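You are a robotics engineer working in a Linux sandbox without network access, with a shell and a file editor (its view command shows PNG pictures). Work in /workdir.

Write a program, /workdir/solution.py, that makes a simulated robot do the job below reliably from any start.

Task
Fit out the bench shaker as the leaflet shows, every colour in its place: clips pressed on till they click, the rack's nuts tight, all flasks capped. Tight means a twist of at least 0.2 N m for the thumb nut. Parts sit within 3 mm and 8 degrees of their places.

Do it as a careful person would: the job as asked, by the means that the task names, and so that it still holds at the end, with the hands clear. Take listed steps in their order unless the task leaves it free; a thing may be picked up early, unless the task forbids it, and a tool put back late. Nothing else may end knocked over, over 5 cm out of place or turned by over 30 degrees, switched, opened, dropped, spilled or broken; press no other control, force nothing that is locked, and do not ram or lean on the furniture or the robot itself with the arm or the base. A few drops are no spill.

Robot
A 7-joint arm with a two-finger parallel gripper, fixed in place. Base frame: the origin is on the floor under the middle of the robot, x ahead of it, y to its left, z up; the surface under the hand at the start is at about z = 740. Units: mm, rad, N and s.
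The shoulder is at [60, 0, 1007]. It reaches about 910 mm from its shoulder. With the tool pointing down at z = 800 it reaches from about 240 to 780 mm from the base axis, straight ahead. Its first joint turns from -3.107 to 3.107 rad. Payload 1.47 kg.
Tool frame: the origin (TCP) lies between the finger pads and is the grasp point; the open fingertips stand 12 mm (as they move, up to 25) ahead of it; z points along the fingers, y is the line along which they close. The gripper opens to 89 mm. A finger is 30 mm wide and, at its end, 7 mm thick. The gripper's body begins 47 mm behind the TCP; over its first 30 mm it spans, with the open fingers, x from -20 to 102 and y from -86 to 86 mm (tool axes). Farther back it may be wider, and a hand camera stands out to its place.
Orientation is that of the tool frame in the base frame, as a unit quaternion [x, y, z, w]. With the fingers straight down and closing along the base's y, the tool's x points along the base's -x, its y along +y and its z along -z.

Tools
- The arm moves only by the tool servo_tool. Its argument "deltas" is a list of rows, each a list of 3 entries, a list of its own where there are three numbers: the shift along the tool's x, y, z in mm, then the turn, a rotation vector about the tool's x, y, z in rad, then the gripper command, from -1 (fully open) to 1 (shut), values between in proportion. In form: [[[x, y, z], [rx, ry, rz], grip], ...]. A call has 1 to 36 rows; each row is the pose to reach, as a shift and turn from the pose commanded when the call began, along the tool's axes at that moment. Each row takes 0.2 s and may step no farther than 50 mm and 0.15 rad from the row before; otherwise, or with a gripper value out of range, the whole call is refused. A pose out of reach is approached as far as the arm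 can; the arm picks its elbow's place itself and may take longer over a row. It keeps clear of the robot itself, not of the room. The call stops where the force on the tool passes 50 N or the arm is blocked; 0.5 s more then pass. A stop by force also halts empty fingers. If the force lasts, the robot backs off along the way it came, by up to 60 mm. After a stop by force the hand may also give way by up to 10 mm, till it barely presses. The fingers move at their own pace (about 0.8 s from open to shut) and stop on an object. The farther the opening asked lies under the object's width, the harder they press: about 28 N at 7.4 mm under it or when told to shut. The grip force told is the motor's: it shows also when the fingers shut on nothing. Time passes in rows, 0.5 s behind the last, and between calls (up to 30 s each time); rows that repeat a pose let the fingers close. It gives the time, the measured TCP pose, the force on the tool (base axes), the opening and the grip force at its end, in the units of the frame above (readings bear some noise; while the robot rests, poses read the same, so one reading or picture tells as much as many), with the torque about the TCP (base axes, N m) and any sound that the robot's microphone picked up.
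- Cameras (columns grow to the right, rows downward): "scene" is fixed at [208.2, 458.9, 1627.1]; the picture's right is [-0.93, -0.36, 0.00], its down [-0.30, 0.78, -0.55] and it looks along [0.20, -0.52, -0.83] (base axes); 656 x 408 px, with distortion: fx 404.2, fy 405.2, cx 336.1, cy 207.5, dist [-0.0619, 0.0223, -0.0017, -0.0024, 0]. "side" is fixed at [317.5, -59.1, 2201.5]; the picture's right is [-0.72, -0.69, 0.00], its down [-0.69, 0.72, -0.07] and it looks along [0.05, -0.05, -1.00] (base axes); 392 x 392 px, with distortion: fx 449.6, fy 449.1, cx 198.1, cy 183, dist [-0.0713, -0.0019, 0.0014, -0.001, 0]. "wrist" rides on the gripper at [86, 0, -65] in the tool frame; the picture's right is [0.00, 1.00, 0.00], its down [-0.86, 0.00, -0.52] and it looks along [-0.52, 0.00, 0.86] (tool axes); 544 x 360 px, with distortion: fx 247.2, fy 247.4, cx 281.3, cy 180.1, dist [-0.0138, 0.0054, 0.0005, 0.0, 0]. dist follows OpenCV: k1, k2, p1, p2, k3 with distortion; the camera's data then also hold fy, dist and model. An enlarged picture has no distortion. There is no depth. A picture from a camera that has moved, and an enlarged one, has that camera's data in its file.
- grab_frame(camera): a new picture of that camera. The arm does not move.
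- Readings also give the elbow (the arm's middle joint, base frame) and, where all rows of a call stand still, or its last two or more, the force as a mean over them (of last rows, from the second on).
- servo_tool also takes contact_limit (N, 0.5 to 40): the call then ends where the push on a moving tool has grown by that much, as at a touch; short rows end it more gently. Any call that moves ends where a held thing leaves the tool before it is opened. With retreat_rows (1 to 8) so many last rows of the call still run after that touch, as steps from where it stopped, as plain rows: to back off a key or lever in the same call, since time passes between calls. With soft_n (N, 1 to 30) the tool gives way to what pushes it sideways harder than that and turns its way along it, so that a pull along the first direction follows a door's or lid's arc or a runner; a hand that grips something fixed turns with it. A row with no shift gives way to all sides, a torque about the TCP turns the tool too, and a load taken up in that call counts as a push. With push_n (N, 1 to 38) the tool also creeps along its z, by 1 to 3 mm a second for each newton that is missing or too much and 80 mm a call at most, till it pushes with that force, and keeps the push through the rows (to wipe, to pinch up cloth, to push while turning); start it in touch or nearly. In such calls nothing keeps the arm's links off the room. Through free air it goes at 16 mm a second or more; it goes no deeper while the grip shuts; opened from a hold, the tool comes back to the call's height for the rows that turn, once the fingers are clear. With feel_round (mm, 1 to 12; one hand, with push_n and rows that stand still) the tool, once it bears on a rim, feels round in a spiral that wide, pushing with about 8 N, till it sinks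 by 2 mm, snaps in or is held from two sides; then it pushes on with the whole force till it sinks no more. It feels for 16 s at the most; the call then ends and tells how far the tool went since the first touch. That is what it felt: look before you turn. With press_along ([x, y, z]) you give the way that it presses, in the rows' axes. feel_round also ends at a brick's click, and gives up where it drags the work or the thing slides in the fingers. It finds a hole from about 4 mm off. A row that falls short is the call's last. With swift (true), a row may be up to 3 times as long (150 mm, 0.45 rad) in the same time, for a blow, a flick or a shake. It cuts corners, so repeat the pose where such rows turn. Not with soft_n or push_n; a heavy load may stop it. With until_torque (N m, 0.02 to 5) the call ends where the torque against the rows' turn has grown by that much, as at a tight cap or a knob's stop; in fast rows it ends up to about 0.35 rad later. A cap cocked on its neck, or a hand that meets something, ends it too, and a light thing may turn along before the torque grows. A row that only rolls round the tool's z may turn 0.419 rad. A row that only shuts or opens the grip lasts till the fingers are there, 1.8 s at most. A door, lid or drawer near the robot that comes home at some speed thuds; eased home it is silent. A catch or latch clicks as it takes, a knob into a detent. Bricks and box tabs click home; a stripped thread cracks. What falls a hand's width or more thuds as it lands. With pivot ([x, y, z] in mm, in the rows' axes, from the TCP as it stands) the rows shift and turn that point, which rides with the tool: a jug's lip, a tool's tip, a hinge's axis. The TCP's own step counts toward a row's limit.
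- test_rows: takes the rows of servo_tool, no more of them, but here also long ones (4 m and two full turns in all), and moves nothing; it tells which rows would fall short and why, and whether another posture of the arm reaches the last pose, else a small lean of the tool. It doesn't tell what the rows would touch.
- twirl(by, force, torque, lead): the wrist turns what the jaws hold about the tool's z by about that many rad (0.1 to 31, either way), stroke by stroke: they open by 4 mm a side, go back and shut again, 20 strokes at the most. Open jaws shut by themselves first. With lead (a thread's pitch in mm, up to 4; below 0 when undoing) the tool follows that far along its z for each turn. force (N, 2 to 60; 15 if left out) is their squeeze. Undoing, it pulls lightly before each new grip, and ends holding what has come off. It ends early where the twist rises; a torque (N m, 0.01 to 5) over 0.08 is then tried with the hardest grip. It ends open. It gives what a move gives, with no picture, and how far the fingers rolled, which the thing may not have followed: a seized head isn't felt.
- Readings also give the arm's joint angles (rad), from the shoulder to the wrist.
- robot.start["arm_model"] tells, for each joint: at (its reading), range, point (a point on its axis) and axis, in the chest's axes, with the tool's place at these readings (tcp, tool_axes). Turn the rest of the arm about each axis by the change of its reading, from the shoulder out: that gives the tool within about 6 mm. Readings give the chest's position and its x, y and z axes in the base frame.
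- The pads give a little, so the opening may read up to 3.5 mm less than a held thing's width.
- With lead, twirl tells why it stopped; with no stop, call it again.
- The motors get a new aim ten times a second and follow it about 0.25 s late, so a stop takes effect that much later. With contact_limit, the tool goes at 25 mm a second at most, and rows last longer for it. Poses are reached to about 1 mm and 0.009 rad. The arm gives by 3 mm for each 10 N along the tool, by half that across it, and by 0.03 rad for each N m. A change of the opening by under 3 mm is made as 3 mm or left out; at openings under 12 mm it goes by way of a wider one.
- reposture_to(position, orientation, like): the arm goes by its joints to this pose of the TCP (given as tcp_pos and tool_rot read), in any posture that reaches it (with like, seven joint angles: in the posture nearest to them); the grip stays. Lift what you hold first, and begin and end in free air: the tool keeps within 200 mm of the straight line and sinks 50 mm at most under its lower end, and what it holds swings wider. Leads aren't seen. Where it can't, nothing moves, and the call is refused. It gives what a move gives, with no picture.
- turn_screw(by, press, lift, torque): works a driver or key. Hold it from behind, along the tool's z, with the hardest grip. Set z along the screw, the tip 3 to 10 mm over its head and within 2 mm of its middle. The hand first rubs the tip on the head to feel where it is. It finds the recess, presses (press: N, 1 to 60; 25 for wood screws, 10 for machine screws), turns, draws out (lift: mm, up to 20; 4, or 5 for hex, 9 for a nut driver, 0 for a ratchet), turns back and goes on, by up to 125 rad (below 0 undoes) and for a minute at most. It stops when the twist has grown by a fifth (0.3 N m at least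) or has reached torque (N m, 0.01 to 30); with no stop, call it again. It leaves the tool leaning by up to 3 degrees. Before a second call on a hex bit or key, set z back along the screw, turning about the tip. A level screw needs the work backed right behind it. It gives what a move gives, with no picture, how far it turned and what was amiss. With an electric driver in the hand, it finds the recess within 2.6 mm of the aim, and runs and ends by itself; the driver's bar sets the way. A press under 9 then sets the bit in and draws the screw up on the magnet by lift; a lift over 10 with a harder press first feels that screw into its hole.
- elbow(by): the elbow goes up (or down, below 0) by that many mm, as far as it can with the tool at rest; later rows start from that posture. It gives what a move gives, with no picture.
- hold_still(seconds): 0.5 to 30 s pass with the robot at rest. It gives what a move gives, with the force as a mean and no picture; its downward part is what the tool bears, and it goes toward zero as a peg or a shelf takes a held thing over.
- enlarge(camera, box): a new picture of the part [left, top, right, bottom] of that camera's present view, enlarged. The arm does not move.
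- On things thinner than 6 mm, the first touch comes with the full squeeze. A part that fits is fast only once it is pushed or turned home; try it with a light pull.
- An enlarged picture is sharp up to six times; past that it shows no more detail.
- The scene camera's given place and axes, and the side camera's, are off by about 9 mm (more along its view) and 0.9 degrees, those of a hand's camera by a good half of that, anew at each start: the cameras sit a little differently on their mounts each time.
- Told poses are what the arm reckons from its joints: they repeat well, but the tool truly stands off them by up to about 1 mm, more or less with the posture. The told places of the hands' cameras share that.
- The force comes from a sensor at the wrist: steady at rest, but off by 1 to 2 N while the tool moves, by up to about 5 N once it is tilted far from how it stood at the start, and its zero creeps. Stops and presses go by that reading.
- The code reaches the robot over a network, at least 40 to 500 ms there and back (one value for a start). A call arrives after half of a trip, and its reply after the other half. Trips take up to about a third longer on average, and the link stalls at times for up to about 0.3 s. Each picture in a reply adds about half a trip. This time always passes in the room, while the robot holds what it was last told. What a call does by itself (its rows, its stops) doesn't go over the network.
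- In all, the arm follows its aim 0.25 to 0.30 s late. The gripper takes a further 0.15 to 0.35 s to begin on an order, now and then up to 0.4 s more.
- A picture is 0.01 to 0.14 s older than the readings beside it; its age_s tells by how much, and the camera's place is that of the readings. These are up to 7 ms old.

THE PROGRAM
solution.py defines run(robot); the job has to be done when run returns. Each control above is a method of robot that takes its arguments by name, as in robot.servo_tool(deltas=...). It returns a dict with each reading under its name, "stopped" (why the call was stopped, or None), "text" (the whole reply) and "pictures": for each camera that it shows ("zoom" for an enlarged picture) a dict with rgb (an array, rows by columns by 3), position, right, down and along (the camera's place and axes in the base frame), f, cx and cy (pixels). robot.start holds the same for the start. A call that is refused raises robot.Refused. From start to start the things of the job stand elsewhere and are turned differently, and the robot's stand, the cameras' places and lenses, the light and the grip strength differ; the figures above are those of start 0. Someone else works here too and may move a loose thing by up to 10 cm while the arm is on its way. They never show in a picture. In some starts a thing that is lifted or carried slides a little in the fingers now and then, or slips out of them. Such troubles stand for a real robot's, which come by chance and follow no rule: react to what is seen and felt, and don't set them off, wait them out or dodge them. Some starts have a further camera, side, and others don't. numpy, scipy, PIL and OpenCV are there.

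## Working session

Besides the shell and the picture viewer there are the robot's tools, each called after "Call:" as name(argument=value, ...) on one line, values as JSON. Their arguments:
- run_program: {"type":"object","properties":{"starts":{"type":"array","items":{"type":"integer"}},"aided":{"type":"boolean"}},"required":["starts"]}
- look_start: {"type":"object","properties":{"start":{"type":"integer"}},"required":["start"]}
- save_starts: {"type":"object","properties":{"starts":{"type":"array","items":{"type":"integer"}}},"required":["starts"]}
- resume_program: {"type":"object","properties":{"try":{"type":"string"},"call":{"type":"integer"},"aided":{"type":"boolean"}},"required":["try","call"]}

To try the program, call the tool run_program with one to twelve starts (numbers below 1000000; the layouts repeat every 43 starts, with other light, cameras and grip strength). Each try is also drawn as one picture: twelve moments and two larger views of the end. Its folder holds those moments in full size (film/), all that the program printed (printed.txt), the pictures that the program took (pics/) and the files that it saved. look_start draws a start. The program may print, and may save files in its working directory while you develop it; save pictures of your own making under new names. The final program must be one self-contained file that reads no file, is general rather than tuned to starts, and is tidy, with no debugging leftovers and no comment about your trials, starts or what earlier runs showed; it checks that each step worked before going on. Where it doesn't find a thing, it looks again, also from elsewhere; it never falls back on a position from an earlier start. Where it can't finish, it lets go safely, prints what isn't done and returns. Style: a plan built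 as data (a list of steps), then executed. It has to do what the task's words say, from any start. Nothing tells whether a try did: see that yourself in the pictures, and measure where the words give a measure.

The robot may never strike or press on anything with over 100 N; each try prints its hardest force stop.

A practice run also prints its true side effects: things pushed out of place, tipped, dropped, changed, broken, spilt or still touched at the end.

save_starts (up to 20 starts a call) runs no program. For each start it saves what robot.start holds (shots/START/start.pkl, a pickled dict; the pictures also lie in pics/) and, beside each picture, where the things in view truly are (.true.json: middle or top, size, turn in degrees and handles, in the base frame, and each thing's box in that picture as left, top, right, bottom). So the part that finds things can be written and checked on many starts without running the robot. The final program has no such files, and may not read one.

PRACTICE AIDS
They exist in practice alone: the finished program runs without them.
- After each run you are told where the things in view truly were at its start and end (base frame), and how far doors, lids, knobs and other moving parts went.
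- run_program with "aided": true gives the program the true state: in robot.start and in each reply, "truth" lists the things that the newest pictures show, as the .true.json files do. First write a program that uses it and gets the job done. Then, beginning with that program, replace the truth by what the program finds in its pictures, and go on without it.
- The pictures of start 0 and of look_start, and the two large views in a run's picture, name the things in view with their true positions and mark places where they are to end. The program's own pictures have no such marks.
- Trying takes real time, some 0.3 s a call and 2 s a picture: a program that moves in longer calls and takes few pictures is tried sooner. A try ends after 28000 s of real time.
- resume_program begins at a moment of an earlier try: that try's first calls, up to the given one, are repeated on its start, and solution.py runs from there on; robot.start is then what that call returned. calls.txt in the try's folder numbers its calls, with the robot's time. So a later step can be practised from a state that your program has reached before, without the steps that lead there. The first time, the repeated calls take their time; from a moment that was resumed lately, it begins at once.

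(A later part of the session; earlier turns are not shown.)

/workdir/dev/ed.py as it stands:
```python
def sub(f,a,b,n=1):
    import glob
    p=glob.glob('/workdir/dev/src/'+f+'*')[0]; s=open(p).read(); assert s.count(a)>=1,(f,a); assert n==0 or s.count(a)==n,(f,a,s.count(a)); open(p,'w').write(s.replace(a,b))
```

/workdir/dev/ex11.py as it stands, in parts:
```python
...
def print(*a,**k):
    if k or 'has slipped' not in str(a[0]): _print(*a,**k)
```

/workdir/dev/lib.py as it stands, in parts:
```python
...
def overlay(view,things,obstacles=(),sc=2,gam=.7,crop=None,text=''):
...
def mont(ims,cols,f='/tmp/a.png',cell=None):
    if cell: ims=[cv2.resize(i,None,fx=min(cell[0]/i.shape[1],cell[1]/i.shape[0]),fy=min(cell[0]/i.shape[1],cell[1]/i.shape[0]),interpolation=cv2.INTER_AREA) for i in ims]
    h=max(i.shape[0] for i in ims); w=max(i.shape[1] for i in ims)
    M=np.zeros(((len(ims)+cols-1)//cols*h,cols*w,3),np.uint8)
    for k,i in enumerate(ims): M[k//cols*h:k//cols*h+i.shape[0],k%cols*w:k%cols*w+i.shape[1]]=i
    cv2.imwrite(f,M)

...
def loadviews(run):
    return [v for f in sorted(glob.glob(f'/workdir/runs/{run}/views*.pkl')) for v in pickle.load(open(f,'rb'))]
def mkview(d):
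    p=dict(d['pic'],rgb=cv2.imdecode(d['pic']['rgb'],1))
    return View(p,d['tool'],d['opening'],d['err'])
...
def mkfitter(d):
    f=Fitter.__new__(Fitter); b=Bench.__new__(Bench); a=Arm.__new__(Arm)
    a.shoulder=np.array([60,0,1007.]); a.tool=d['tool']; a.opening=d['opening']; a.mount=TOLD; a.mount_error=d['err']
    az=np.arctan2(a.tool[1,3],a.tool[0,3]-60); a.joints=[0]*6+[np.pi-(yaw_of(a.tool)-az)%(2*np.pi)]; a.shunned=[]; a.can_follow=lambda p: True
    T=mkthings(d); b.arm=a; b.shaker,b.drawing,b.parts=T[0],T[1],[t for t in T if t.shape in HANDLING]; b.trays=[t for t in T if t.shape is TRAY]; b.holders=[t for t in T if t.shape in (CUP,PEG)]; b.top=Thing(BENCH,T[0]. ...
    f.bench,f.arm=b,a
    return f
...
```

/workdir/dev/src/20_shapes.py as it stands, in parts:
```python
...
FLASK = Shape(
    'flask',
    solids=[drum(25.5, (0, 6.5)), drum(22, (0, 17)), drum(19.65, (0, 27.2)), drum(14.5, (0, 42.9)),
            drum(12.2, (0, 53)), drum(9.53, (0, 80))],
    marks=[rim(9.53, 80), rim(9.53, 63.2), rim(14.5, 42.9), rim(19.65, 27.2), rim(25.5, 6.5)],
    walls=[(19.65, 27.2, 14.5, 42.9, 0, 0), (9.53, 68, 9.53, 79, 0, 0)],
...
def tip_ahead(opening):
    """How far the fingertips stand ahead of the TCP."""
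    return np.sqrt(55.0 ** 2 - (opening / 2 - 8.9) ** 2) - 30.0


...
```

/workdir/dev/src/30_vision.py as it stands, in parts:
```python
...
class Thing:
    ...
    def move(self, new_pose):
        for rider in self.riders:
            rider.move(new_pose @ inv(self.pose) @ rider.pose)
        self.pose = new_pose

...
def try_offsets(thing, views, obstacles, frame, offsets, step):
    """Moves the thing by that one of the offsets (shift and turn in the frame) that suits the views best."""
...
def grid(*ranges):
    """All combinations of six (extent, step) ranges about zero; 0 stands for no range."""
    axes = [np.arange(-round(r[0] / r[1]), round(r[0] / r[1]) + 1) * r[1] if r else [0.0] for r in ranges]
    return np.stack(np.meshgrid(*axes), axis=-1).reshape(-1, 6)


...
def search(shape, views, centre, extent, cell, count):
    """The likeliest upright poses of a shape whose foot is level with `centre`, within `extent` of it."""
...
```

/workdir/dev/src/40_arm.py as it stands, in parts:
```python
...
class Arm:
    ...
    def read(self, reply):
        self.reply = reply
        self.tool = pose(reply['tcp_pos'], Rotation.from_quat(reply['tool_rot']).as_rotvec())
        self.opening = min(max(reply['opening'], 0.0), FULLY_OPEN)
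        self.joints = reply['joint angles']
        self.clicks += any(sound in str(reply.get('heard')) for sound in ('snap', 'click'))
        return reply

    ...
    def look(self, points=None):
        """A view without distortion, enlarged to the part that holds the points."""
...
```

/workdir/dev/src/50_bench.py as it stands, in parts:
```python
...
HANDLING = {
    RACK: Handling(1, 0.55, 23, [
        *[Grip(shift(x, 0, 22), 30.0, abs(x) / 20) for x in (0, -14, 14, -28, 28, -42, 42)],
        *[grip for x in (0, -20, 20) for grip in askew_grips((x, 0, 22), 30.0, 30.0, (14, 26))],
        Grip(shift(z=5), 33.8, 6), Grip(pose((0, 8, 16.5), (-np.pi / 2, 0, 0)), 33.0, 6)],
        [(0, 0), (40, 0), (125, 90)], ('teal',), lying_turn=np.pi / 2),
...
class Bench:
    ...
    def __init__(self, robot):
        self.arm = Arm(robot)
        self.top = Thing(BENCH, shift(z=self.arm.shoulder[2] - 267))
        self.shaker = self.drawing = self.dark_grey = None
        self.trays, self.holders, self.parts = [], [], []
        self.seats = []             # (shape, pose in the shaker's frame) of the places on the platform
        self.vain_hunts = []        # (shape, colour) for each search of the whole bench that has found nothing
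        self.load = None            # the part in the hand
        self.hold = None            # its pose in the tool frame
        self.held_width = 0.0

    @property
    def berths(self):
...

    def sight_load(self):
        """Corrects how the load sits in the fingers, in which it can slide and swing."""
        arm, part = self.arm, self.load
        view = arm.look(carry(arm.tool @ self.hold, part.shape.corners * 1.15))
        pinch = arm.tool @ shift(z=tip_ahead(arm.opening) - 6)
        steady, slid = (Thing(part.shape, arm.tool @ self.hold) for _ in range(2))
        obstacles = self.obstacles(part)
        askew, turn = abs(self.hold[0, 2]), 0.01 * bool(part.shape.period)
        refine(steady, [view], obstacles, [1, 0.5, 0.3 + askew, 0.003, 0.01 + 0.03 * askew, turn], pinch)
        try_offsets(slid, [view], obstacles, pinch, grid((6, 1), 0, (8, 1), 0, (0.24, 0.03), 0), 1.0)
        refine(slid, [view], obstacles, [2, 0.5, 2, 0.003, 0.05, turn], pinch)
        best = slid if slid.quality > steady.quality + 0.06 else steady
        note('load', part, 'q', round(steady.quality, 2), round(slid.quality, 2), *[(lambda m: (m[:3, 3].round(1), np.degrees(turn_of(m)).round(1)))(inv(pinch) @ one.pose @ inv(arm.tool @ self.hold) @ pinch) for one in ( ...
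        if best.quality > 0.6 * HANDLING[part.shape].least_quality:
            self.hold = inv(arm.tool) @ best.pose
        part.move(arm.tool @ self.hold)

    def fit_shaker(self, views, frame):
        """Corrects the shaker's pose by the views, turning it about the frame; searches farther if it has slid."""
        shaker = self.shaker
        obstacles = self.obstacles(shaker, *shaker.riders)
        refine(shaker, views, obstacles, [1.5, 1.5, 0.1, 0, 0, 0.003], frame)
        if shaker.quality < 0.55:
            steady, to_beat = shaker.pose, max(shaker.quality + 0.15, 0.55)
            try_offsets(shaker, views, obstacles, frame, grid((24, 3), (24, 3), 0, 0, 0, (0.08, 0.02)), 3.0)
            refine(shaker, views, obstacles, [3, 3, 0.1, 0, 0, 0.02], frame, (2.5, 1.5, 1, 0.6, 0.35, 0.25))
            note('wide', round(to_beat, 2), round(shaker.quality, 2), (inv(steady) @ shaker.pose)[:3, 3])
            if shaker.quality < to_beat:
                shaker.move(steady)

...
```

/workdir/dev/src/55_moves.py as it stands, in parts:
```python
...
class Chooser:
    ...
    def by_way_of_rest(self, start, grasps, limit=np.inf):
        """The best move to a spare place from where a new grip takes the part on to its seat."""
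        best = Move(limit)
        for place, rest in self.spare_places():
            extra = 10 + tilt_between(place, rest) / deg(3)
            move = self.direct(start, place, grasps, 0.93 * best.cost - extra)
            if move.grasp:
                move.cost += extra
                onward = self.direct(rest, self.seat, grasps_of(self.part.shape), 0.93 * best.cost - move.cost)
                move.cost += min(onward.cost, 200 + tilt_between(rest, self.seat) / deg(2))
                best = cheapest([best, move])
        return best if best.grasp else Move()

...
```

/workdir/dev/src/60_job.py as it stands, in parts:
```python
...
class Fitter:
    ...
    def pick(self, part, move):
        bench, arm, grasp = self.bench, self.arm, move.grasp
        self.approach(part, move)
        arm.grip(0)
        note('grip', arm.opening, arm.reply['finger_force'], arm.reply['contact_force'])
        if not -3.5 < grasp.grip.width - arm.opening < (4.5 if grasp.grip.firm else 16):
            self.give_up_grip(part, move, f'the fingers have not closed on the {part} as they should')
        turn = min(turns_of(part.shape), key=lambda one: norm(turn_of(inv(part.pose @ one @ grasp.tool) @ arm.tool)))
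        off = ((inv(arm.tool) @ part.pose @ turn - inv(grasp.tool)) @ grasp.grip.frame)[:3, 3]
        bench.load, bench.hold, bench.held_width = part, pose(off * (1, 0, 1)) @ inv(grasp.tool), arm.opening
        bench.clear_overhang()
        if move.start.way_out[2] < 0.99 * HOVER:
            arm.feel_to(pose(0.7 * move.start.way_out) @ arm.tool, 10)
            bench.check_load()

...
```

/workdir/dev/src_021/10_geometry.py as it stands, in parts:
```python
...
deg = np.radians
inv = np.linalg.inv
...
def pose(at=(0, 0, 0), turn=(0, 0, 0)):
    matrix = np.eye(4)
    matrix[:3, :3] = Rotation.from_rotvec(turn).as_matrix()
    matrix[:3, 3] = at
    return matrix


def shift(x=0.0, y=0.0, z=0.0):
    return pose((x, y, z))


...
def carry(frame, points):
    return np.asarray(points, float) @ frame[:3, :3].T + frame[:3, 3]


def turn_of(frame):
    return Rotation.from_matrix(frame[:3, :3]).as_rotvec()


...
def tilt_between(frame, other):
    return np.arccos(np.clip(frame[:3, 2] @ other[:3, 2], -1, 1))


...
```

```bash
cd /workdir && python3 - <<'E'
import re,glob
for f in sorted(glob.glob('runs/01[3-9]_*/log.txt')+glob.glob('runs/02*_*/log.txt')):
    L=open(f).read().split('\n')
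    for k,l in enumerate(L):
        m=re.search(r'v(\d+)\] load (.*?) q ([\d.-]+) ([\d.-]+) (.*)',l)
        if m and float(m[4])>float(m[3])+.055:
            v=re.findall(r'\[(.*?)\]',m[5]); nxt=next((x for x in L[k:] if '] down' in x or 'TROUBLE' in x),'')
            mv=next((x for x in L[k::-1] if '] move' in x),''); lean=re.search(r'lean (\S+)',mv)
            print(f[5:17],m[1],m[2],m[3],m[4],re.sub(' +','',v[2]),re.sub(' +','',v[3]),'lean',lean and lean[1],nxt.split('] ',1)[-1][:28])
E
cat > /tmp/v1.py <<'E'
exec(open('/workdir/dev/lib.py').read())
ims=[]
_r=refine; F=[]
def refine(t,*a,**k): r=_r(t,*a,**k); F.append(t); return r
for run,i in (('022_start119',89),('021_start67',151)):
    d=loadviews(run)[i]; v=mkview(d); b=mkfitter(d).bench; b.arm.look=lambda p=None: v; F.clear(); b.sight_load()
    ims.append(overlay(v,[],sc=2.2,text=str(i))[100:,350:850])
    for t in F: ims.append(overlay(v,[t],sc=2.2,text=f'{t.quality:.2f}')[100:,350:850])
mont(ims,3)
E
python3 /tmp/v1.py
```

```text
016_start18/ 114 blue flask 0.55 0.79 -1.1,-0.2,5. 0.1,1.1,0. lean -0.0 down [0.59 0.46 1.75] [-0.8,
016_start26/ 30 nut 0.3 0.58 -0.3,0.5,2.3 0.1,-0.2,0. lean -0.0 down [-0.48 -0.52  0.43] [-4
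016_start3/l 43 clip 0.64 0.71 0.,0.1,0.4 -0.,0.2,0.1 lean 5.0 down [ 0.18  0.59 -0.37] [-0
017_start15/ 150 clip 0.49 0.67 0.9,-0.1,-3.1 -0.1,0.5,-0. lean 10.0 down [ 0.62 -0.82  0.51] [0.
017_start30/ 51 clip 0.28 0.67 -0.,0.2,-6.3 -0.1,0.4,0. lean -0.0 down [-0.7   0.23 -1.17] [-1
017_start34/ 66 clip 0.47 0.77 0.5,0.2,-3.3 0.1,0.2,-0. lean -0.0 down [ 0.28 -0.13  1.93] [-0
017_start34/ 78 clip 0.68 0.79 0.1,0.1,1.3 0.,-0.,0.1 lean 20.0 down [ 0.03  0.2  -1.59] [-0
017_start42/ 18 rack 0.64 0.8 -0.1,-0.,0.8 -0.1,2.2,0.2 lean -0.0 down [0.61 0.61 1.22] [-0.1,
020_start45/ 207 blue cap 0.53 0.6 -1.2,-0.,1. -0.,1.7,-0. lean 175.0 down [ 0.17  0.73 -1.55] [0.
020_start47/ 78 clip 0.6 0.74 2.5,0.2,-0.6 -0.,0.3,0.2 lean -0.0 down [0.33 0.68 0.39] [0.4, 
020_start57/ 20 rack 0.5 0.82 -1.6,0.2,2.7 0.,3.9,-0.1 lean -0.0 down [ 0.12 -0.33  0.38] [-0
020_start59/ 112 pink tube 0.22 0.61 7.2,0.8,-1. -0.,-6.3,0. lean -85.0 down [-0.08 -0.81 33.5 ] [0.
020_start59/ 114 pink tube 0.51 0.58 0.5,0.3,-3.8 -0.,-12.6,0. lean -85.0 down [-0.08 -0.81 33.5 ] [0.
020_start59/ 122 pink tube 0.11 0.18 1.3,-0.1,-5.3 -0.,4.,-0. lean -68.0 down [ 0.15 -0.14 -5.17] [1.
020_start60/ 28 rack 0.15 0.22 -5.9,-0.4,-0.1 0.,14.2,0.5 lean -15.0 down [ 0.26  0.03 27.94] [-0
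020_start60/ 30 rack 0.17 0.23 -6.1,0.,-0.1 0.2,13.8,-0.1 lean -15.0 down [ 0.35  0.41 27.98] [-0
020_start60/ 32 rack 0.17 0.23 -6.2,0.,0.3 0.1,13.8,-0.3 lean -15.0 down [-0.21  0.49 28.  ] [-0
020_start60/ 63 clip 0.63 0.71 -0.3,0.2,0.7 0.1,-0.3,0.4 lean 15.0 down [-0.16 -0.19 -0.64] [-1
021_start62/ 30 rack 0.53 0.67 0.3,0.8,2.2 -0.1,1.9,-0.6 lean -30.0 down [ 1.11  0.25 -0.98] [-0
021_start62/ 104 clip 0.2 0.26 6.4,-0.1,-2.4 0.,6.,-0.4 lean 25.0 down [-0.21  0.16  6.74] [-0
021_start62/ 132 clip 0.67 0.8 -0.3,0.3,1.2 -0.1,0.2,0. lean -0.0 down [0.39 0.05 4.88] [-0.4,
021_start62/ 324 clip 0.72 0.78 -0.,0.2,0.5 -0.,0.8,0.2 lean -0.0 down [0.04 0.01 4.65] [-1.5,
021_start62/ 474 purple tube 0.37 0.81 -0.1,0.,-0.2 -0.,-2.7,0. lean 55.0 down [0.15 0.94 0.07] [-0.2,
021_start62/ 510 orange tube 0.31 0.68 -0.8,0.4,3.2 -0.,-0.4,0. lean -0.0 down [ 0.37 -0.66 -0.6 ] [-2
021_start62/ 612 red flask 0.68 0.77 -0.3,0.2,0. -0.,2.7,-0. lean -0.0 down [1.   0.36 0.71] [-1.7,
021_start62/ 804 clip 0.73 0.79 -0.1,0.2,0.7 0.,0.1,-0. lean -0.0 down [-0.16 -0.04  4.13] [-2
021_start62/ 922 red flask 0.71 0.78 -0.4,0.2,0.4 0.1,2.7,0. lean -0.0 down [1.39 0.69 0.27] [-1.7,
021_start62/ 943 red flask 0.61 0.78 -0.4,0.2,3.3 0.1,0.8,-0. lean -0.0 down [ 0.94 -0.16  0.58] [-2
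021_start62/ 1189 red flask 0.28 0.75 -0.2,0.2,7.3 0.,-0.1,0. lean -0.0 down [0.33 0.15 0.52] [-3.1,
021_start62/ 1196 red flask 0.32 0.79 -0.9,0.2,5.9 0.1,0.3,-0. lean -0.0 down [0.54 0.19 0.58] [-3.3,
021_start63/ 67 clip 0.11 0.33 -6.2,0.1,-0.5 0.,0.2,-0.1 lean 15.0 down [-0.71 -0.78 10.1 ] [0.
021_start63/ 124 black tube 0.35 0.69 -0.,0.2,0.6 0.,-0.8,0. lean 45.0 down [-0.11 -0.64 -0.14] [-0
021_start64/ 200 green cap 0.11 0.18 2.9,0.2,-1. 0.,-11.9,-0. lean 140.0 down [ 0.42 -0.24 -0.3 ] [0.
021_start66/ 61 clip 0.62 0.76 -0.6,-0.3,-1.8 0.1,0.2,-0.1 lean -0.0 down [ 0.4   0.97 -0.11] [0.
021_start66/ 107 purple tube 0.46 0.52 -3.2,-0.5,3.2 0.1,3.,0. lean -35.0 down [-0.15 -0.   -0.02] [0.
021_start66/ 137 yellow flask 0.22 0.71 -0.2,-0.4,6. 0.2,0.1,-0. lean -0.0 down [-0.09 -0.12  1.71] [0.
022_start115 62 clip 0.26 0.58 0.3,-0.1,-6. 0.,0.7,0.2 lean -0.0 down [0.7  0.49 0.27] [-0.2,
022_start119 127 blue flask 0.18 0.54 -0.3,0.1,10. -0.1,-4.3,0. lean -0.0 down [0.66 0.14 1.91] [-1.1,
022_start119 129 blue flask 0.58 0.81 -5.4,0.2,5.9 -0.5,3.6,-0. lean -0.0 down [0.66 0.14 1.91] [-1.1,
022_start121 43 clip 0.45 0.78 0.5,0.3,-2.9 -0.,0.3,0.1 lean 20.0 down [-0.25  0.21  1.71] [-0
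022_start121 65 black tube 0.44 0.51 -1.7,0.3,1.6 0.2,6.6,0. lean -0.0 down [ 0.43  0.58 26.3 ] [0.
022_start121 139 green flask 0.49 0.71 -1.1,0.2,5.1 0.,0.2,0. lean 5.0 down [0.38 0.46 0.63] [-0.3,
022_start121 144 blue flask 0.1 0.43 7.7,0.2,4.9 -0.3,1.2,-0. lean -0.0 down [0.14 0.26 9.71] [1.1, 
022_start121 146 blue flask 0.38 0.47 -1.8,0.1,3.3 -0.,4.,-0. lean -0.0 down [0.14 0.26 9.71] [1.1, 
022_start121 148 blue flask 0.44 0.51 -1.2,0.2,2.3 -0.1,3.6,-0. lean -0.0 down [0.14 0.26 9.71] [1.1, 
022_start121 150 blue flask 0.53 0.75 -5.5,0.6,7.6 -0.7,6.1,-0. lean -0.0 down [0.05 0.22 1.6 ] [0.7, 
load purple tube q 0.53 0.6 (array([-0.1,  0.3,  0.2]), array([ 0.4, -0.5,  0. ])) (array([-2.2,  0.3,  2.4]), array([0.1, 8.1, 0. ]))
load white tube q 0.59 0.66 (array([ 0.5, -0.1, -0. ]), array([-0.1, -0.3,  0. ])) (array([-0.1, -0. ,  3.1]), array([ 0.1, -6.4, -0. ]))
```

View /tmp/a.png

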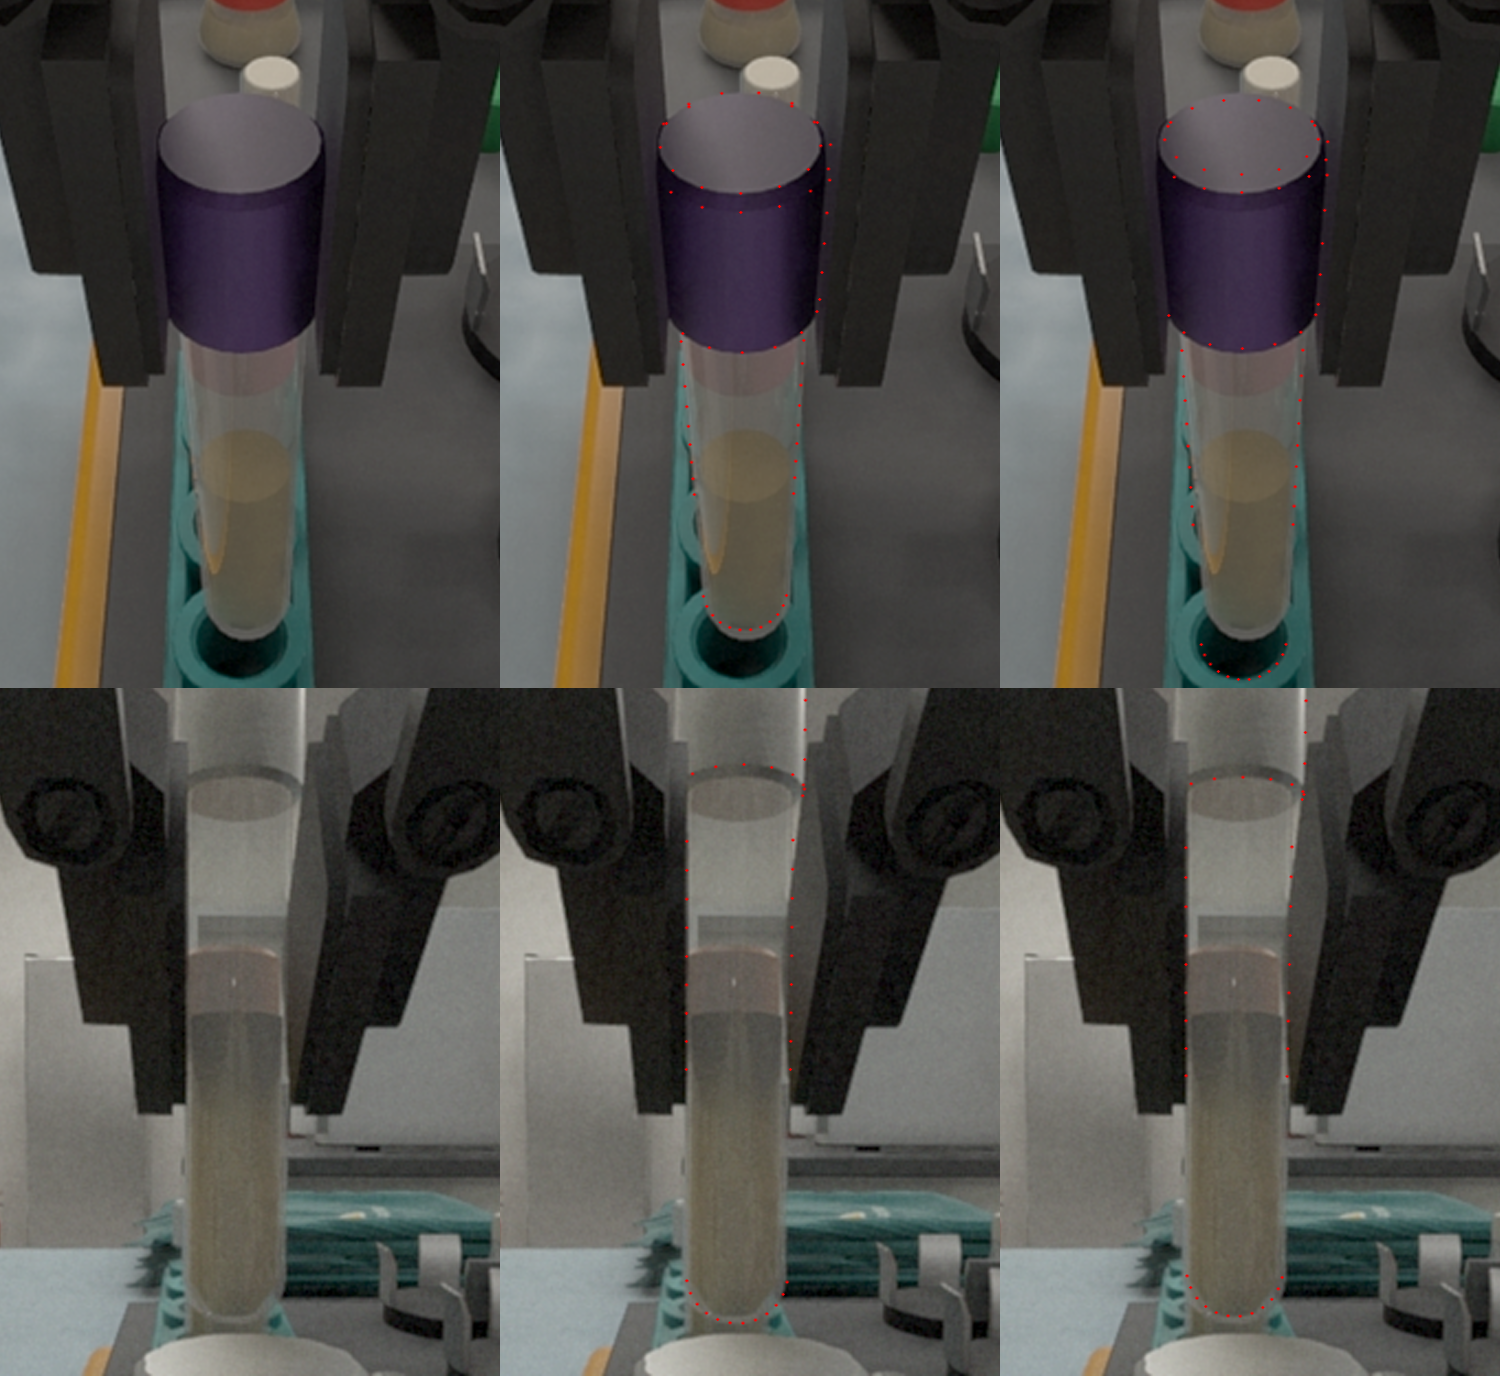

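```bash
cd /workdir && cat > /tmp/e5.py <<'E'
exec(open('/workdir/dev/ed.py').read())
s=open('/workdir/dev/src/50_bench.py').read()
a=s.index("    def sight_load(self):"); b=s.index("    def fit_shaker(")
s=s[:a]+'''    def sight_load(self):
        """Corrects how the load sits in the fingers; a slide, and still more a swing, has to show clearly."""
        arm, part = self.arm, self.load
        view = arm.look(carry(arm.tool @ self.hold, part.shape.corners * 1.15 - (0, 0, 6)))
        pinch, gripped = arm.tool @ shift(z=tip_ahead(arm.opening) - 6), arm.tool @ self.first_hold
        steady, slid, swung = fits = [Thing(part.shape, gripped) for _ in range(3)]
        obstacles = self.obstacles(part)
        askew, turn = abs(self.first_hold[0, 2]), 0.01 * bool(part.shape.period)
        try_offsets(slid, [view], obstacles, pinch, grid((5 + 15 * askew, 1), 0, (20, 1), 0, 0, 0), 1.0)
        try_offsets(swung, [view], obstacles, pinch, grid((6, 1.2), 0, (10, 1.2), 0, (0.36, 0.03), 0), 1.0)
        for fit, (across, along, swing) in zip(fits, ((1, 0.3, 0.01), (2, 2, 0.015), (2, 2, 0.05))):
            refine(fit, [view], obstacles, [across, 0.5, along + askew, 0.003, swing + 0.03 * askew, turn], pinch)
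        best = max(fits, key=lambda fit: fit.quality - 0.06 * (fit is not steady)
                   - min(0.7 * tilt_between(fit.pose, gripped), 0.12))
        note('load', part, 'q', [round(fit.quality, 2) for fit in fits], fits.index(best), *(lambda m: (m[:3, 3].round(1), np.degrees(turn_of(m)).round(1)))(inv(pinch) @ best.pose @ inv(gripped) @ pinch))
        if best.quality > 0.6 * HANDLING[part.shape].least_quality:
            self.hold = inv(arm.tool) @ best.pose
        part.move(arm.tool @ self.hold)

'''+s[b:]
open('/workdir/dev/src/50_bench.py','w').write(s)
sub('50',"""        self.hold = None            # its pose in the tool frame
        self.held_width = 0.0
""","""        self.hold = None            # its pose in the tool frame
        self.first_hold = None      # the same as it was gripped
        self.held_width = 0.0
""")
sub('60',"""        bench.load, bench.hold, bench.held_width = part, pose(off * (1, 0, 1)) @ inv(grasp.tool), arm.opening
""","""        bench.load, bench.held_width = part, arm.opening
        bench.hold = bench.first_hold = pose(off * (1, 0, 1)) @ inv(grasp.tool)
""")
sub('55',"""            extra = 10 + tilt_between(place, rest) / deg(3)
""","""            extra = 10 + tilt_between(place, rest) / deg(3)
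            if start is None and place is rest:     # a load that has missed one holder may well miss another
                extra += 150
""")
E
python3 /tmp/e5.py; cat > dev/t13.py <<'E'
exec(open('/workdir/dev/lib.py').read())
# regression of sight_load() on recorded views
N=[]
def note(*a): N.append(a)
for run in sys.argv[1:]:
    run=run.strip('/').split('/')[-1]
    V=loadviews(run); n=0; t=time.time()
    for i,d in enumerate(V):
        if not d['by'].startswith('sight_load'): continue
        if not V[i-1]['by'].startswith('sight_'): first=d['hold']
        f=mkfitter(d); b=f.bench; v=mkview(d); b.arm.look=lambda p=None: v; b.first_hold=first
        N.clear(); b.sight_load(); a=N[0]; n+=1
        if a[4] or max(a[3])<.5 or max(a[3])>a[3][0]+.06: print(run,i,*a[1:])
    print(run,n,round(time.time()-t),flush=True)
E
(timeout 570 python3 dev/t13.py runs/022* runs/020_start59 > /tmp/o1.txt 2>&1 &  timeout 570 python3 dev/t13.py runs/016* runs/017* runs/021_start6[3-7] > /tmp/o2.txt 2>&1; wait); cat /tmp/o1.txt /tmp/o2.txt
```

```text
022_start111 25 3
022_start113 26 4
022_start114 24 3
022_start115 62 clip q [0.26, 0.67, 0.58] 1 [ 0.3 -0.1 -6.2] [0.  0.4 0.2]
022_start115 64 clip q [0.19, 0.69, 0.69] 1 [ 1.  -0.  -7.2] [-0.   0.2  0.3]
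022_start115 31 4
022_start117 24 3
022_start118 29 4
022_start119 89 purple tube q [0.53, 0.56, 0.6] 0 [-0.1  0.3  0.2] [ 0.4 -0.5  0. ]
022_start119 127 blue flask q [0.18, 0.76, 0.56] 1 [-5.2  0.5 16. ] [-0.6 -0.8 -0. ]
022_start119 129 blue flask q [0.18, 0.81, 0.6] 1 [-5.2  0.5 15.9] [-0.6 -0.7 -0. ]
022_start119 131 blue flask q [0.17, 0.79, 0.55] 1 [-5.1  0.4 15.9] [-0.5 -0.8 -0. ]
022_start119 31 4
022_start121 43 clip q [0.45, 0.78, 0.78] 2 [ 0.5  0.3 -2.9] [-0.   0.3  0.1]
022_start121 45 clip q [0.41, 0.75, 0.75] 2 [ 0.5  0.3 -2.9] [-0.   0.3  0. ]
022_start121 73 black tube q [0.45, 0.45, 0.45] 0 [-0.2  0.1  0. ] [-0.   0.1 -0. ]
022_start121 74 black tube q [0.45, 0.45, 0.45] 0 [-0.1  0.  -0.1] [-0.1  0.2 -0. ]
022_start121 75 black tube q [0.44, 0.44, 0.47] 0 [-0.3  0.1 -0. ] [0.1 0.2 0. ]
022_start121 76 black tube q [0.44, 0.44, 0.46] 0 [-0.2  0.1 -0.1] [0.1 0.2 0. ]
022_start121 139 green flask q [0.49, 0.71, 0.71] 2 [-1.1  0.2  5.1] [0.  0.2 0. ]
022_start121 144 blue flask q [0.1, 0.41, 0.43] 2 [7.7 0.2 4.9] [-0.3  1.2 -0. ]
022_start121 146 blue flask q [0.04, 0.33, 0.47] 2 [6.1 0.4 7.8] [-0.1  5.2 -0. ]
022_start121 148 blue flask q [0.16, 0.31, 0.49] 2 [6.2 0.4 8.5] [-0.2  8.5 -0. ]
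022_start121 150 blue flask q [0.19, 0.29, 0.5] 2 [5.9 0.5 9.4] [-0.3 10.4 -0. ]
022_start121 152 blue flask q [0.12, 0.28, 0.47] 2 [5.9 0.4 9.6] [-0.3  9.8 -0. ]
022_start121 40 5
020_start59 112 pink tube q [0.11, 0.62, 0.54] 1 [17.9  0.2 -6.5] [0.  0.3 0. ]
020_start59 114 pink tube q [0.08, 0.5, 0.42] 1 [-10.9  -0.   22.5] [-0.   1.9  0. ]
020_start59 116 pink tube q [0.25, 0.49, 0.53] 1 [19.9  0.3 -6.1] [ 0.   2.6 -0. ]
020_start59 118 pink tube q [0.27, 0.44, 0.42] 1 [17.9  0.4 -6.7] [ 0.  -2.9  0. ]
020_start59 120 pink tube q [0.23, 0.4, 0.42] 1 [16.8  0.5 -5.7] [ 0.  -3.7  0. ]
020_start59 122 pink tube q [0.15, 0.23, 0.17] 1 [-21.    0.5   3.8] [-0.  -2.9  0. ]
020_start59 33 4
016_start10 26 4
016_start18 75 pink tube q [0.43, 0.59, 0.59] 1 [-0.7 -0.2  2. ] [ 0.  -0.3  0. ]
016_start18 77 pink tube q [0.37, 0.58, 0.58] 1 [-0.5 -0.2  1.9] [ 0.1 -0.2  0. ]
016_start18 94 white tube q [0.45, 0.45, 0.46] 0 [-1.5 -0.2  0.1] [ 0.1  0.  -0. ]
016_start18 114 blue flask q [0.55, 0.78, 0.79] 2 [-1.1 -0.2  4.9] [0.1 1.1 0. ]
016_start18 116 blue flask q [0.54, 0.78, 0.78] 2 [-1.1 -0.3  4.9] [0.1 1.1 0. ]
016_start18 27 4
016_start26 30 nut q [0.3, 0.58, 0.58] 1 [-0.3  0.5  2.3] [ 0.1 -0.2  0. ]
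016_start26 23 3
016_start3 0 0
017_start15 0 0
017_start30 51 clip q [0.28, 0.74, 0.67] 1 [ 0.4  0.5 -7.1] [0.1 0.  0. ]
017_start30 25 3
017_start34 66 clip q [0.47, 0.77, 0.75] 1 [ 0.4  0.2 -3.3] [ 0.1  0.2 -0. ]
017_start34 78 clip q [0.68, 0.79, 0.79] 2 [0.1 0.1 1.3] [0.  0.  0.1]
017_start34 25 3
017_start42 0 0
017_start5 0 0
017_start6 97 white tube q [0.48, 0.48, 0.48] 0 [-0.1  0.1  0. ] [-0.2 -0.1 -0. ]
017_start6 99 white tube q [0.48, 0.48, 0.48] 0 [ 0.1  0.1 -0.2] [-0.1 -0.1 -0. ]
017_start6 34 4
021_start63 67 clip q [0.11, 0.33, 0.32] 1 [-6.2  0.1 -0.5] [ 0.   0.2 -0.1]
021_start63 124 black tube q [0.35, 0.69, 0.69] 1 [-0.   0.2  0.7] [ 0.  -0.6  0. ]
021_start63 31 4
021_start64 73 clip q [0.7, 0.77, 0.76] 0 [ 0.5 -0.1 -0.2] [-0.1  0.3  0.1]
021_start64 200 green cap q [0.11, 0.1, 0.18] 0 [ 2.2  0.2 -0.5] [ 0.   2.5 -0. ]
021_start64 32 4
021_start65 28 4
021_start66 61 clip q [0.62, 0.76, 0.7] 1 [-0.6 -0.3 -1.8] [ 0.1  0.2 -0.1]
021_start66 137 yellow flask q [0.22, 0.71, 0.71] 1 [-0.2 -0.4  6. ] [ 0.2  0.1 -0. ]
021_start66 139 yellow flask q [0.22, 0.7, 0.7] 1 [-0.1 -0.4  5.9] [ 0.2  0.1 -0. ]
021_start66 27 3
021_start67 151 white tube q [0.59, 0.62, 0.67] 0 [ 0.5 -0.1 -0. ] [-0.1 -0.3  0. ]
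021_start67 23 3
```

```bash
cd /workdir && cat > /tmp/e6.py <<'E'
exec(open('/workdir/dev/ed.py').read())
s=open('/workdir/dev/src/50_bench.py').read()
a=s.index("        steady, slid, swung = fits"); b=s.index("        note('load'")
s=s[:a]+'''        obstacles = self.obstacles(part)
        askew, turn = abs(self.first_hold[0, 2]), 0.01 * bool(part.shape.period)

        def searched(start, *searches):
            fit = Thing(part.shape, start)
            for across, along, swing, step in (*searches, (4, 4, 0.09, 1.0)):
                offsets = grid((across, step), 0, (along, step), 0, (swing, 0.03), 0)
                try_offsets(fit, [view], obstacles, pinch, offsets, step)
            refine(fit, [view], obstacles, [2, 0.5, 2, 0.003, 0.05, turn], pinch)
            return fit

        steady = Thing(part.shape, gripped)
        refine(steady, [view], obstacles, [1, 0.5, 0.3 + askew, 0.003, 0.01 + 0.03 * askew, turn], pinch)
        fits = [steady, searched(arm.tool @ self.hold), searched(gripped, (20, 20, 0, 1.0)),
                searched(gripped, (9, 21, 0.39, 1.5))]
        best = max(fits, key=lambda fit: fit.quality - 0.06 * (fit is not steady)
                   - min(0.7 * tilt_between(fit.pose, gripped), 0.12))
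'''+s[b:]
open('/workdir/dev/src/50_bench.py','w').write(s)
E
python3 /tmp/e6.py; (timeout 570 python3 dev/t13.py runs/022* runs/020_start59 > /tmp/o1.txt 2>&1 &  timeout 570 python3 dev/t13.py runs/016* runs/017* runs/021_start6[3-7] > /tmp/o2.txt 2>&1; wait); cat /tmp/o1.txt /tmp/o2.txt
```

```text
022_start111 25 7
022_start113 26 8
022_start114 109 blue flask q [0.67, 0.72, 0.73, 0.73] 3 [ 1.   0.4 -1.5] [0.1 0.2 0. ]
022_start114 24 7
022_start115 62 clip q [0.26, 0.58, 0.65, 0.65] 2 [ 1.  -0.  -7.1] [0.  0.3 0.2]
022_start115 64 clip q [0.19, 0.7, 0.69, 0.69] 1 [ 0.6 -0.2 -6.6] [-0.   0.5  0.3]
022_start115 31 9
022_start117 24 7
022_start118 29 8
022_start119 89 purple tube q [0.53, 0.59, 0.59, 0.6] 0 [-0.1  0.3  0.2] [ 0.4 -0.5  0. ]
022_start119 127 blue flask q [0.18, 0.42, 0.76, 0.76] 3 [-5.2  0.5 16. ] [-0.6 -0.8 -0. ]
022_start119 129 blue flask q [0.18, 0.81, 0.81, 0.81] 1 [-5.1  0.4 15.9] [-0.6 -0.8  0. ]
022_start119 131 blue flask q [0.17, 0.79, 0.79, 0.79] 1 [-5.1  0.4 15.9] [-0.7 -0.8  0. ]
022_start119 31 10
022_start121 43 clip q [0.45, 0.78, 0.78, 0.78] 3 [ 0.5  0.3 -2.9] [-0.   0.3  0.1]
022_start121 45 clip q [0.41, 0.75, 0.75, 0.75] 1 [ 0.5  0.4 -2.9] [0.  0.3 0.2]
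022_start121 73 black tube q [0.45, 0.48, 0.45, 0.46] 0 [-0.2  0.1  0. ] [-0.   0.1 -0. ]
022_start121 75 black tube q [0.44, 0.47, 0.44, 0.47] 0 [-0.3  0.1 -0. ] [0.1 0.2 0. ]
022_start121 76 black tube q [0.44, 0.47, 0.44, 0.45] 0 [-0.2  0.1 -0.1] [0.1 0.2 0. ]
022_start121 139 green flask q [0.49, 0.71, 0.72, 0.71] 2 [-1.1  0.2  5.1] [0.  0.3 0. ]
022_start121 144 blue flask q [0.1, 0.32, 0.43, 0.4] 2 [7.7 0.2 4.9] [-0.3  1.2 -0. ]
022_start121 146 blue flask q [0.04, 0.47, 0.32, 0.47] 3 [6.5 0.3 7.3] [-0.1  5.  -0. ]
022_start121 148 blue flask q [0.16, 0.51, 0.46, 0.49] 1 [5.5 0.6 9.5] [-0.5  8.8  0. ]
022_start121 150 blue flask q [0.19, 0.71, 0.44, 0.55] 1 [ 1.7  1.2 15.7] [-1. 13. -0.]
022_start121 152 blue flask q [0.12, 0.77, 0.29, 0.51] 1 [ 1.1  1.  16.4] [-1.9 14.5 -0.1]
022_start121 40 11
020_start59 112 pink tube q [0.11, 0.55, 0.66, 0.62] 2 [16.3  0.2 -5.4] [ 0.  -2.8 -0. ]
020_start59 114 pink tube q [0.08, 0.57, 0.51, 0.51] 2 [-13.    0.1  24.4] [-0.   0.6  0. ]
020_start59 116 pink tube q [0.25, 0.5, 0.5, 0.46] 2 [19.3  0.3 -5. ] [0.  4.9 0. ]
020_start59 118 pink tube q [0.27, 0.44, 0.43, 0.47] 2 [17.4  0.4 -6.5] [ 0.  -4.2 -0. ]
020_start59 120 pink tube q [0.23, 0.43, 0.41, 0.47] 3 [-0.  -0.5 13.8] [ 0.  12.2  0. ]
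020_start59 122 pink tube q [0.15, 0.19, 0.22, 0.19] 0 [-0.4  0.7  0.4] [-0.  -1.9  0. ]
020_start59 33 9
016_start10 26 8
016_start18 75 pink tube q [0.43, 0.6, 0.59, 0.59] 1 [-0.5 -0.2  1.9] [ 0.2 -0.3  0. ]
016_start18 77 pink tube q [0.37, 0.6, 0.58, 0.58] 1 [-0.4 -0.1  1.8] [ 0.2 -0.2  0. ]
016_start18 94 white tube q [0.45, 0.45, 0.46, 0.45] 0 [-1.5 -0.2  0.1] [ 0.1  0.  -0. ]
016_start18 114 blue flask q [0.55, 0.79, 0.79, 0.79] 3 [-1.1 -0.2  5. ] [0.1 1.1 0. ]
016_start18 116 blue flask q [0.54, 0.78, 0.78, 0.78] 3 [-1.1 -0.3  4.9] [0.1 1.1 0. ]
016_start18 27 8
016_start26 30 nut q [0.3, 0.58, 0.58, 0.58] 3 [-0.3  0.5  2.3] [ 0.1 -0.2  0. ]
016_start26 23 7
016_start3 0 0
017_start15 0 0
017_start30 51 clip q [0.28, 0.66, 0.73, 0.73] 2 [ 0.4  0.5 -7.1] [0.1 0.  0. ]
017_start30 25 7
017_start34 66 clip q [0.47, 0.77, 0.77, 0.76] 2 [ 0.5  0.2 -3.3] [ 0.1  0.2 -0. ]
017_start34 78 clip q [0.68, 0.79, 0.79, 0.79] 3 [0.1 0.1 1.3] [0.  0.  0.1]
017_start34 25 7
017_start42 0 0
017_start5 0 0
017_start6 97 white tube q [0.48, 0.49, 0.48, 0.55] 0 [-0.1  0.1  0. ] [-0.2 -0.1 -0. ]
017_start6 99 white tube q [0.48, 0.48, 0.48, 0.48] 0 [ 0.1  0.1 -0.2] [-0.1 -0.1 -0. ]
017_start6 34 10
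021_start63 67 clip q [0.11, 0.32, 0.33, 0.37] 2 [-18.    0.3   7. ] [ 0.  -0.  -0.2]
021_start63 124 black tube q [0.35, 0.69, 0.69, 0.66] 1 [-0.   0.2  0.6] [ 0.  -0.8  0. ]
021_start63 31 9
021_start64 73 clip q [0.7, 0.75, 0.75, 0.77] 0 [ 0.5 -0.1 -0.2] [-0.1  0.3  0.1]
021_start64 200 green cap q [0.11, 0.18, 0.12, 0.24] 0 [ 2.2  0.2 -0.5] [ 0.   2.5 -0. ]
021_start64 32 9
021_start65 28 8
021_start66 61 clip q [0.62, 0.76, 0.76, 0.74] 1 [-0.6 -0.3 -1.8] [ 0.1  0.2 -0.1]
021_start66 137 yellow flask q [0.22, 0.71, 0.71, 0.71] 2 [-0.2 -0.4  6. ] [ 0.2  0.1 -0. ]
021_start66 139 yellow flask q [0.22, 0.71, 0.7, 0.7] 1 [-0.1 -0.3  5.9] [ 0.2  0.1 -0. ]
021_start66 27 7
021_start67 151 white tube q [0.59, 0.62, 0.62, 0.66] 0 [ 0.5 -0.1 -0. ] [-0.1 -0.3  0. ]
021_start67 23 6
```

```bash
cd /workdir && cat > /tmp/v1.py <<'E'
exec(open('/workdir/dev/lib.py').read())
ims=[]
V=loadviews('022_start121')
for i in (143,144,152):
    d=V[i]; v=mkview(d); ims.append(overlay(v,[Thing(FLASK,d['fits'][-1][2])],sc=1.5,text=str(i)))
H=inv(V[152]['tool'])@V[152]['fits'][-1][2]; d=V[144]; t=Thing(FLASK,d['tool']@H); v=mkview(d); refine(t,[v],[],[2,1,2,.02,.05,0]); print(t.quality); ims.append(overlay(v,[t],sc=1.5))
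V=loadviews('022_start119')
for i in (126,131):
    d=V[i]; v=mkview(d); ims.append(overlay(v,[Thing(FLASK,d['fits'][-1][2])],sc=1.5,text=str(i)))
mont(ims,3,cell=(660,440))
E
python3 /tmp/v1.py; grep -A32 "mount the blue flask" runs/022_start121/log.txt | cut -c1-200
```

```text
0.3598520224296885
[1492 #545 v141] ===== mount the blue flask
[1492 #545 v141] move blue flask cost 0.0 lean -0.0 gcost 0.0 firm jaw 13 from [187.   0.   0.   0.] to [188.  -0.   0.  -0.] place [ -42. -117.    8.] tilt 0.0
[1499 #550 v142] sight 0.83 0.83 [-0.   -0.   -0.01]
[1499 #550 v142] hover blue flask q 0.83 off [ 1.05 -0.43  0.13] 
[1504 #553 v143] sight 0.75 0.75 [0. 0. 0.]
[1504 #553 v143] low blue flask q 0.75 off [0.17 0.21 0.15] tool off [ 0.11 -0.11  0.26]
[1506 #554 v143] grip 22.0 28.4 [-0.2, 0.1, 0.7]
[1522 #557 v143]     servo_tool {'contact_limit': 5} stopped in row 9: the force on the tool changed by as much a  [634.4, 182.9, 935.5] F [-0.1, 0.3, -0.1] op 21.6 []
[1523 #558 v143] touched None [-0.1, -0.2, -0.2]
[1529 #561 v144] load blue flask q 0.1 0.43 (array([-0.5,  0.3,  0. ]), array([ 0. , -0.5,  0. ])) (array([7.7, 0.2, 4.9]), array([-0.3,  1.2, -0. ]))
[1529 #562 v145] shaker q 0.74 moved [-0.27 -0.11  0.1 ] -0.1
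[1529 #562 v145] off [-9.06 -0.22 28.95]
[1531 #564 v146] load blue flask q 0.38 0.47 (array([ 0.3,  0.1, -0.1]), array([-0. ,  0.7,  0. ])) (array([-1.8,  0.1,  3.3]), array([-0.,  4., -0.]))
[1531 #565 v147] shaker q 0.74 moved [-0.08 -0.16  0.02] -0.04
[1531 #565 v147] off [-3.73  0.86 24.65]
[1533 #567 v148] load blue flask q 0.44 0.51 (array([0.3, 0. , 0.3]), array([-0.1,  1.3,  0. ])) (array([-1.2,  0.2,  2.3]), array([-0.1,  3.6, -0. ]))
[1533 #568 v149] shaker q 0.72 moved [-0.17  0.29 -0.13] -0.04
[1533 #568 v149] off [-1.69  0.21 23.85]
[1537 #570 v149]     servo_tool {'contact_limit': 8.0} stopped in row 11: the force on the tool changed by as much   [590.7, 213.5, 923.7] F [0.5, 1.0, 1.0] op 21.6 []
[1538 #571 v149] down [0.14 0.26 9.71] [1.1, 1.4, 1.1] [0.2, -0.14, -0.03]
[1540 #573 v150] load blue flask q 0.53 0.75 (array([-0.1,  0.3,  0.3]), array([-0.2,  1. ,  0. ])) (array([-5.5,  0.6,  7.6]), array([-0.7,  6.1, -0. ]))
[1540 #574 v151] shaker q 0.73 moved [ 0.18 -0.09 -0.01] 0.03
[1540 #574 v151] off [-1.66  1.21 26.45]
[1542 #576 v152] load blue flask q 0.77 0.77 (array([ 0.2, -0.5, -0. ]), array([-0.7, -0.4,  0. ])) (array([ 0.3, -0.5, -0. ]), array([-0.7, -0.4,  0. ]))
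[1542 #577 v153] shaker q 0.68 moved [ 0.02  0.36 -0.08] -0.03
[1542 #577 v153] off [ 0.62  0.66 26.83]
[1548 #579 v153]     servo_tool {'contact_limit': 8.0} stopped in row 19: the force on the tool changed by as much   [598.1, 216.7, 921.3] F [-0.5, 0.1, 1.3] op 21.6 []
[1549 #580 v153] down [0.05 0.22 1.6 ] [0.7, 0.2, 0.2] [0.12, -0.14, -0.01]
[1552 #583 v154] sight 0.8 0.8 [-0.  0.  0.]
[1552 #583 v154] placed blue flask q 0.8 off [0.16 0.02 0.61] 
[1552 #583 v154] ===== mount the blue cap
[1552 #583 v154] move blue cap cost 1.2 lean -0.0 gcost 0.0 firm jaw 13 from [193.  -0.   0.  -0.] to [203.  -0.   0.  -0.] place [ -42.  -117.    66.5] tilt 0.0
[1561 #588 v155] sight 0.71 0.71 [0. 0. 0.]
```

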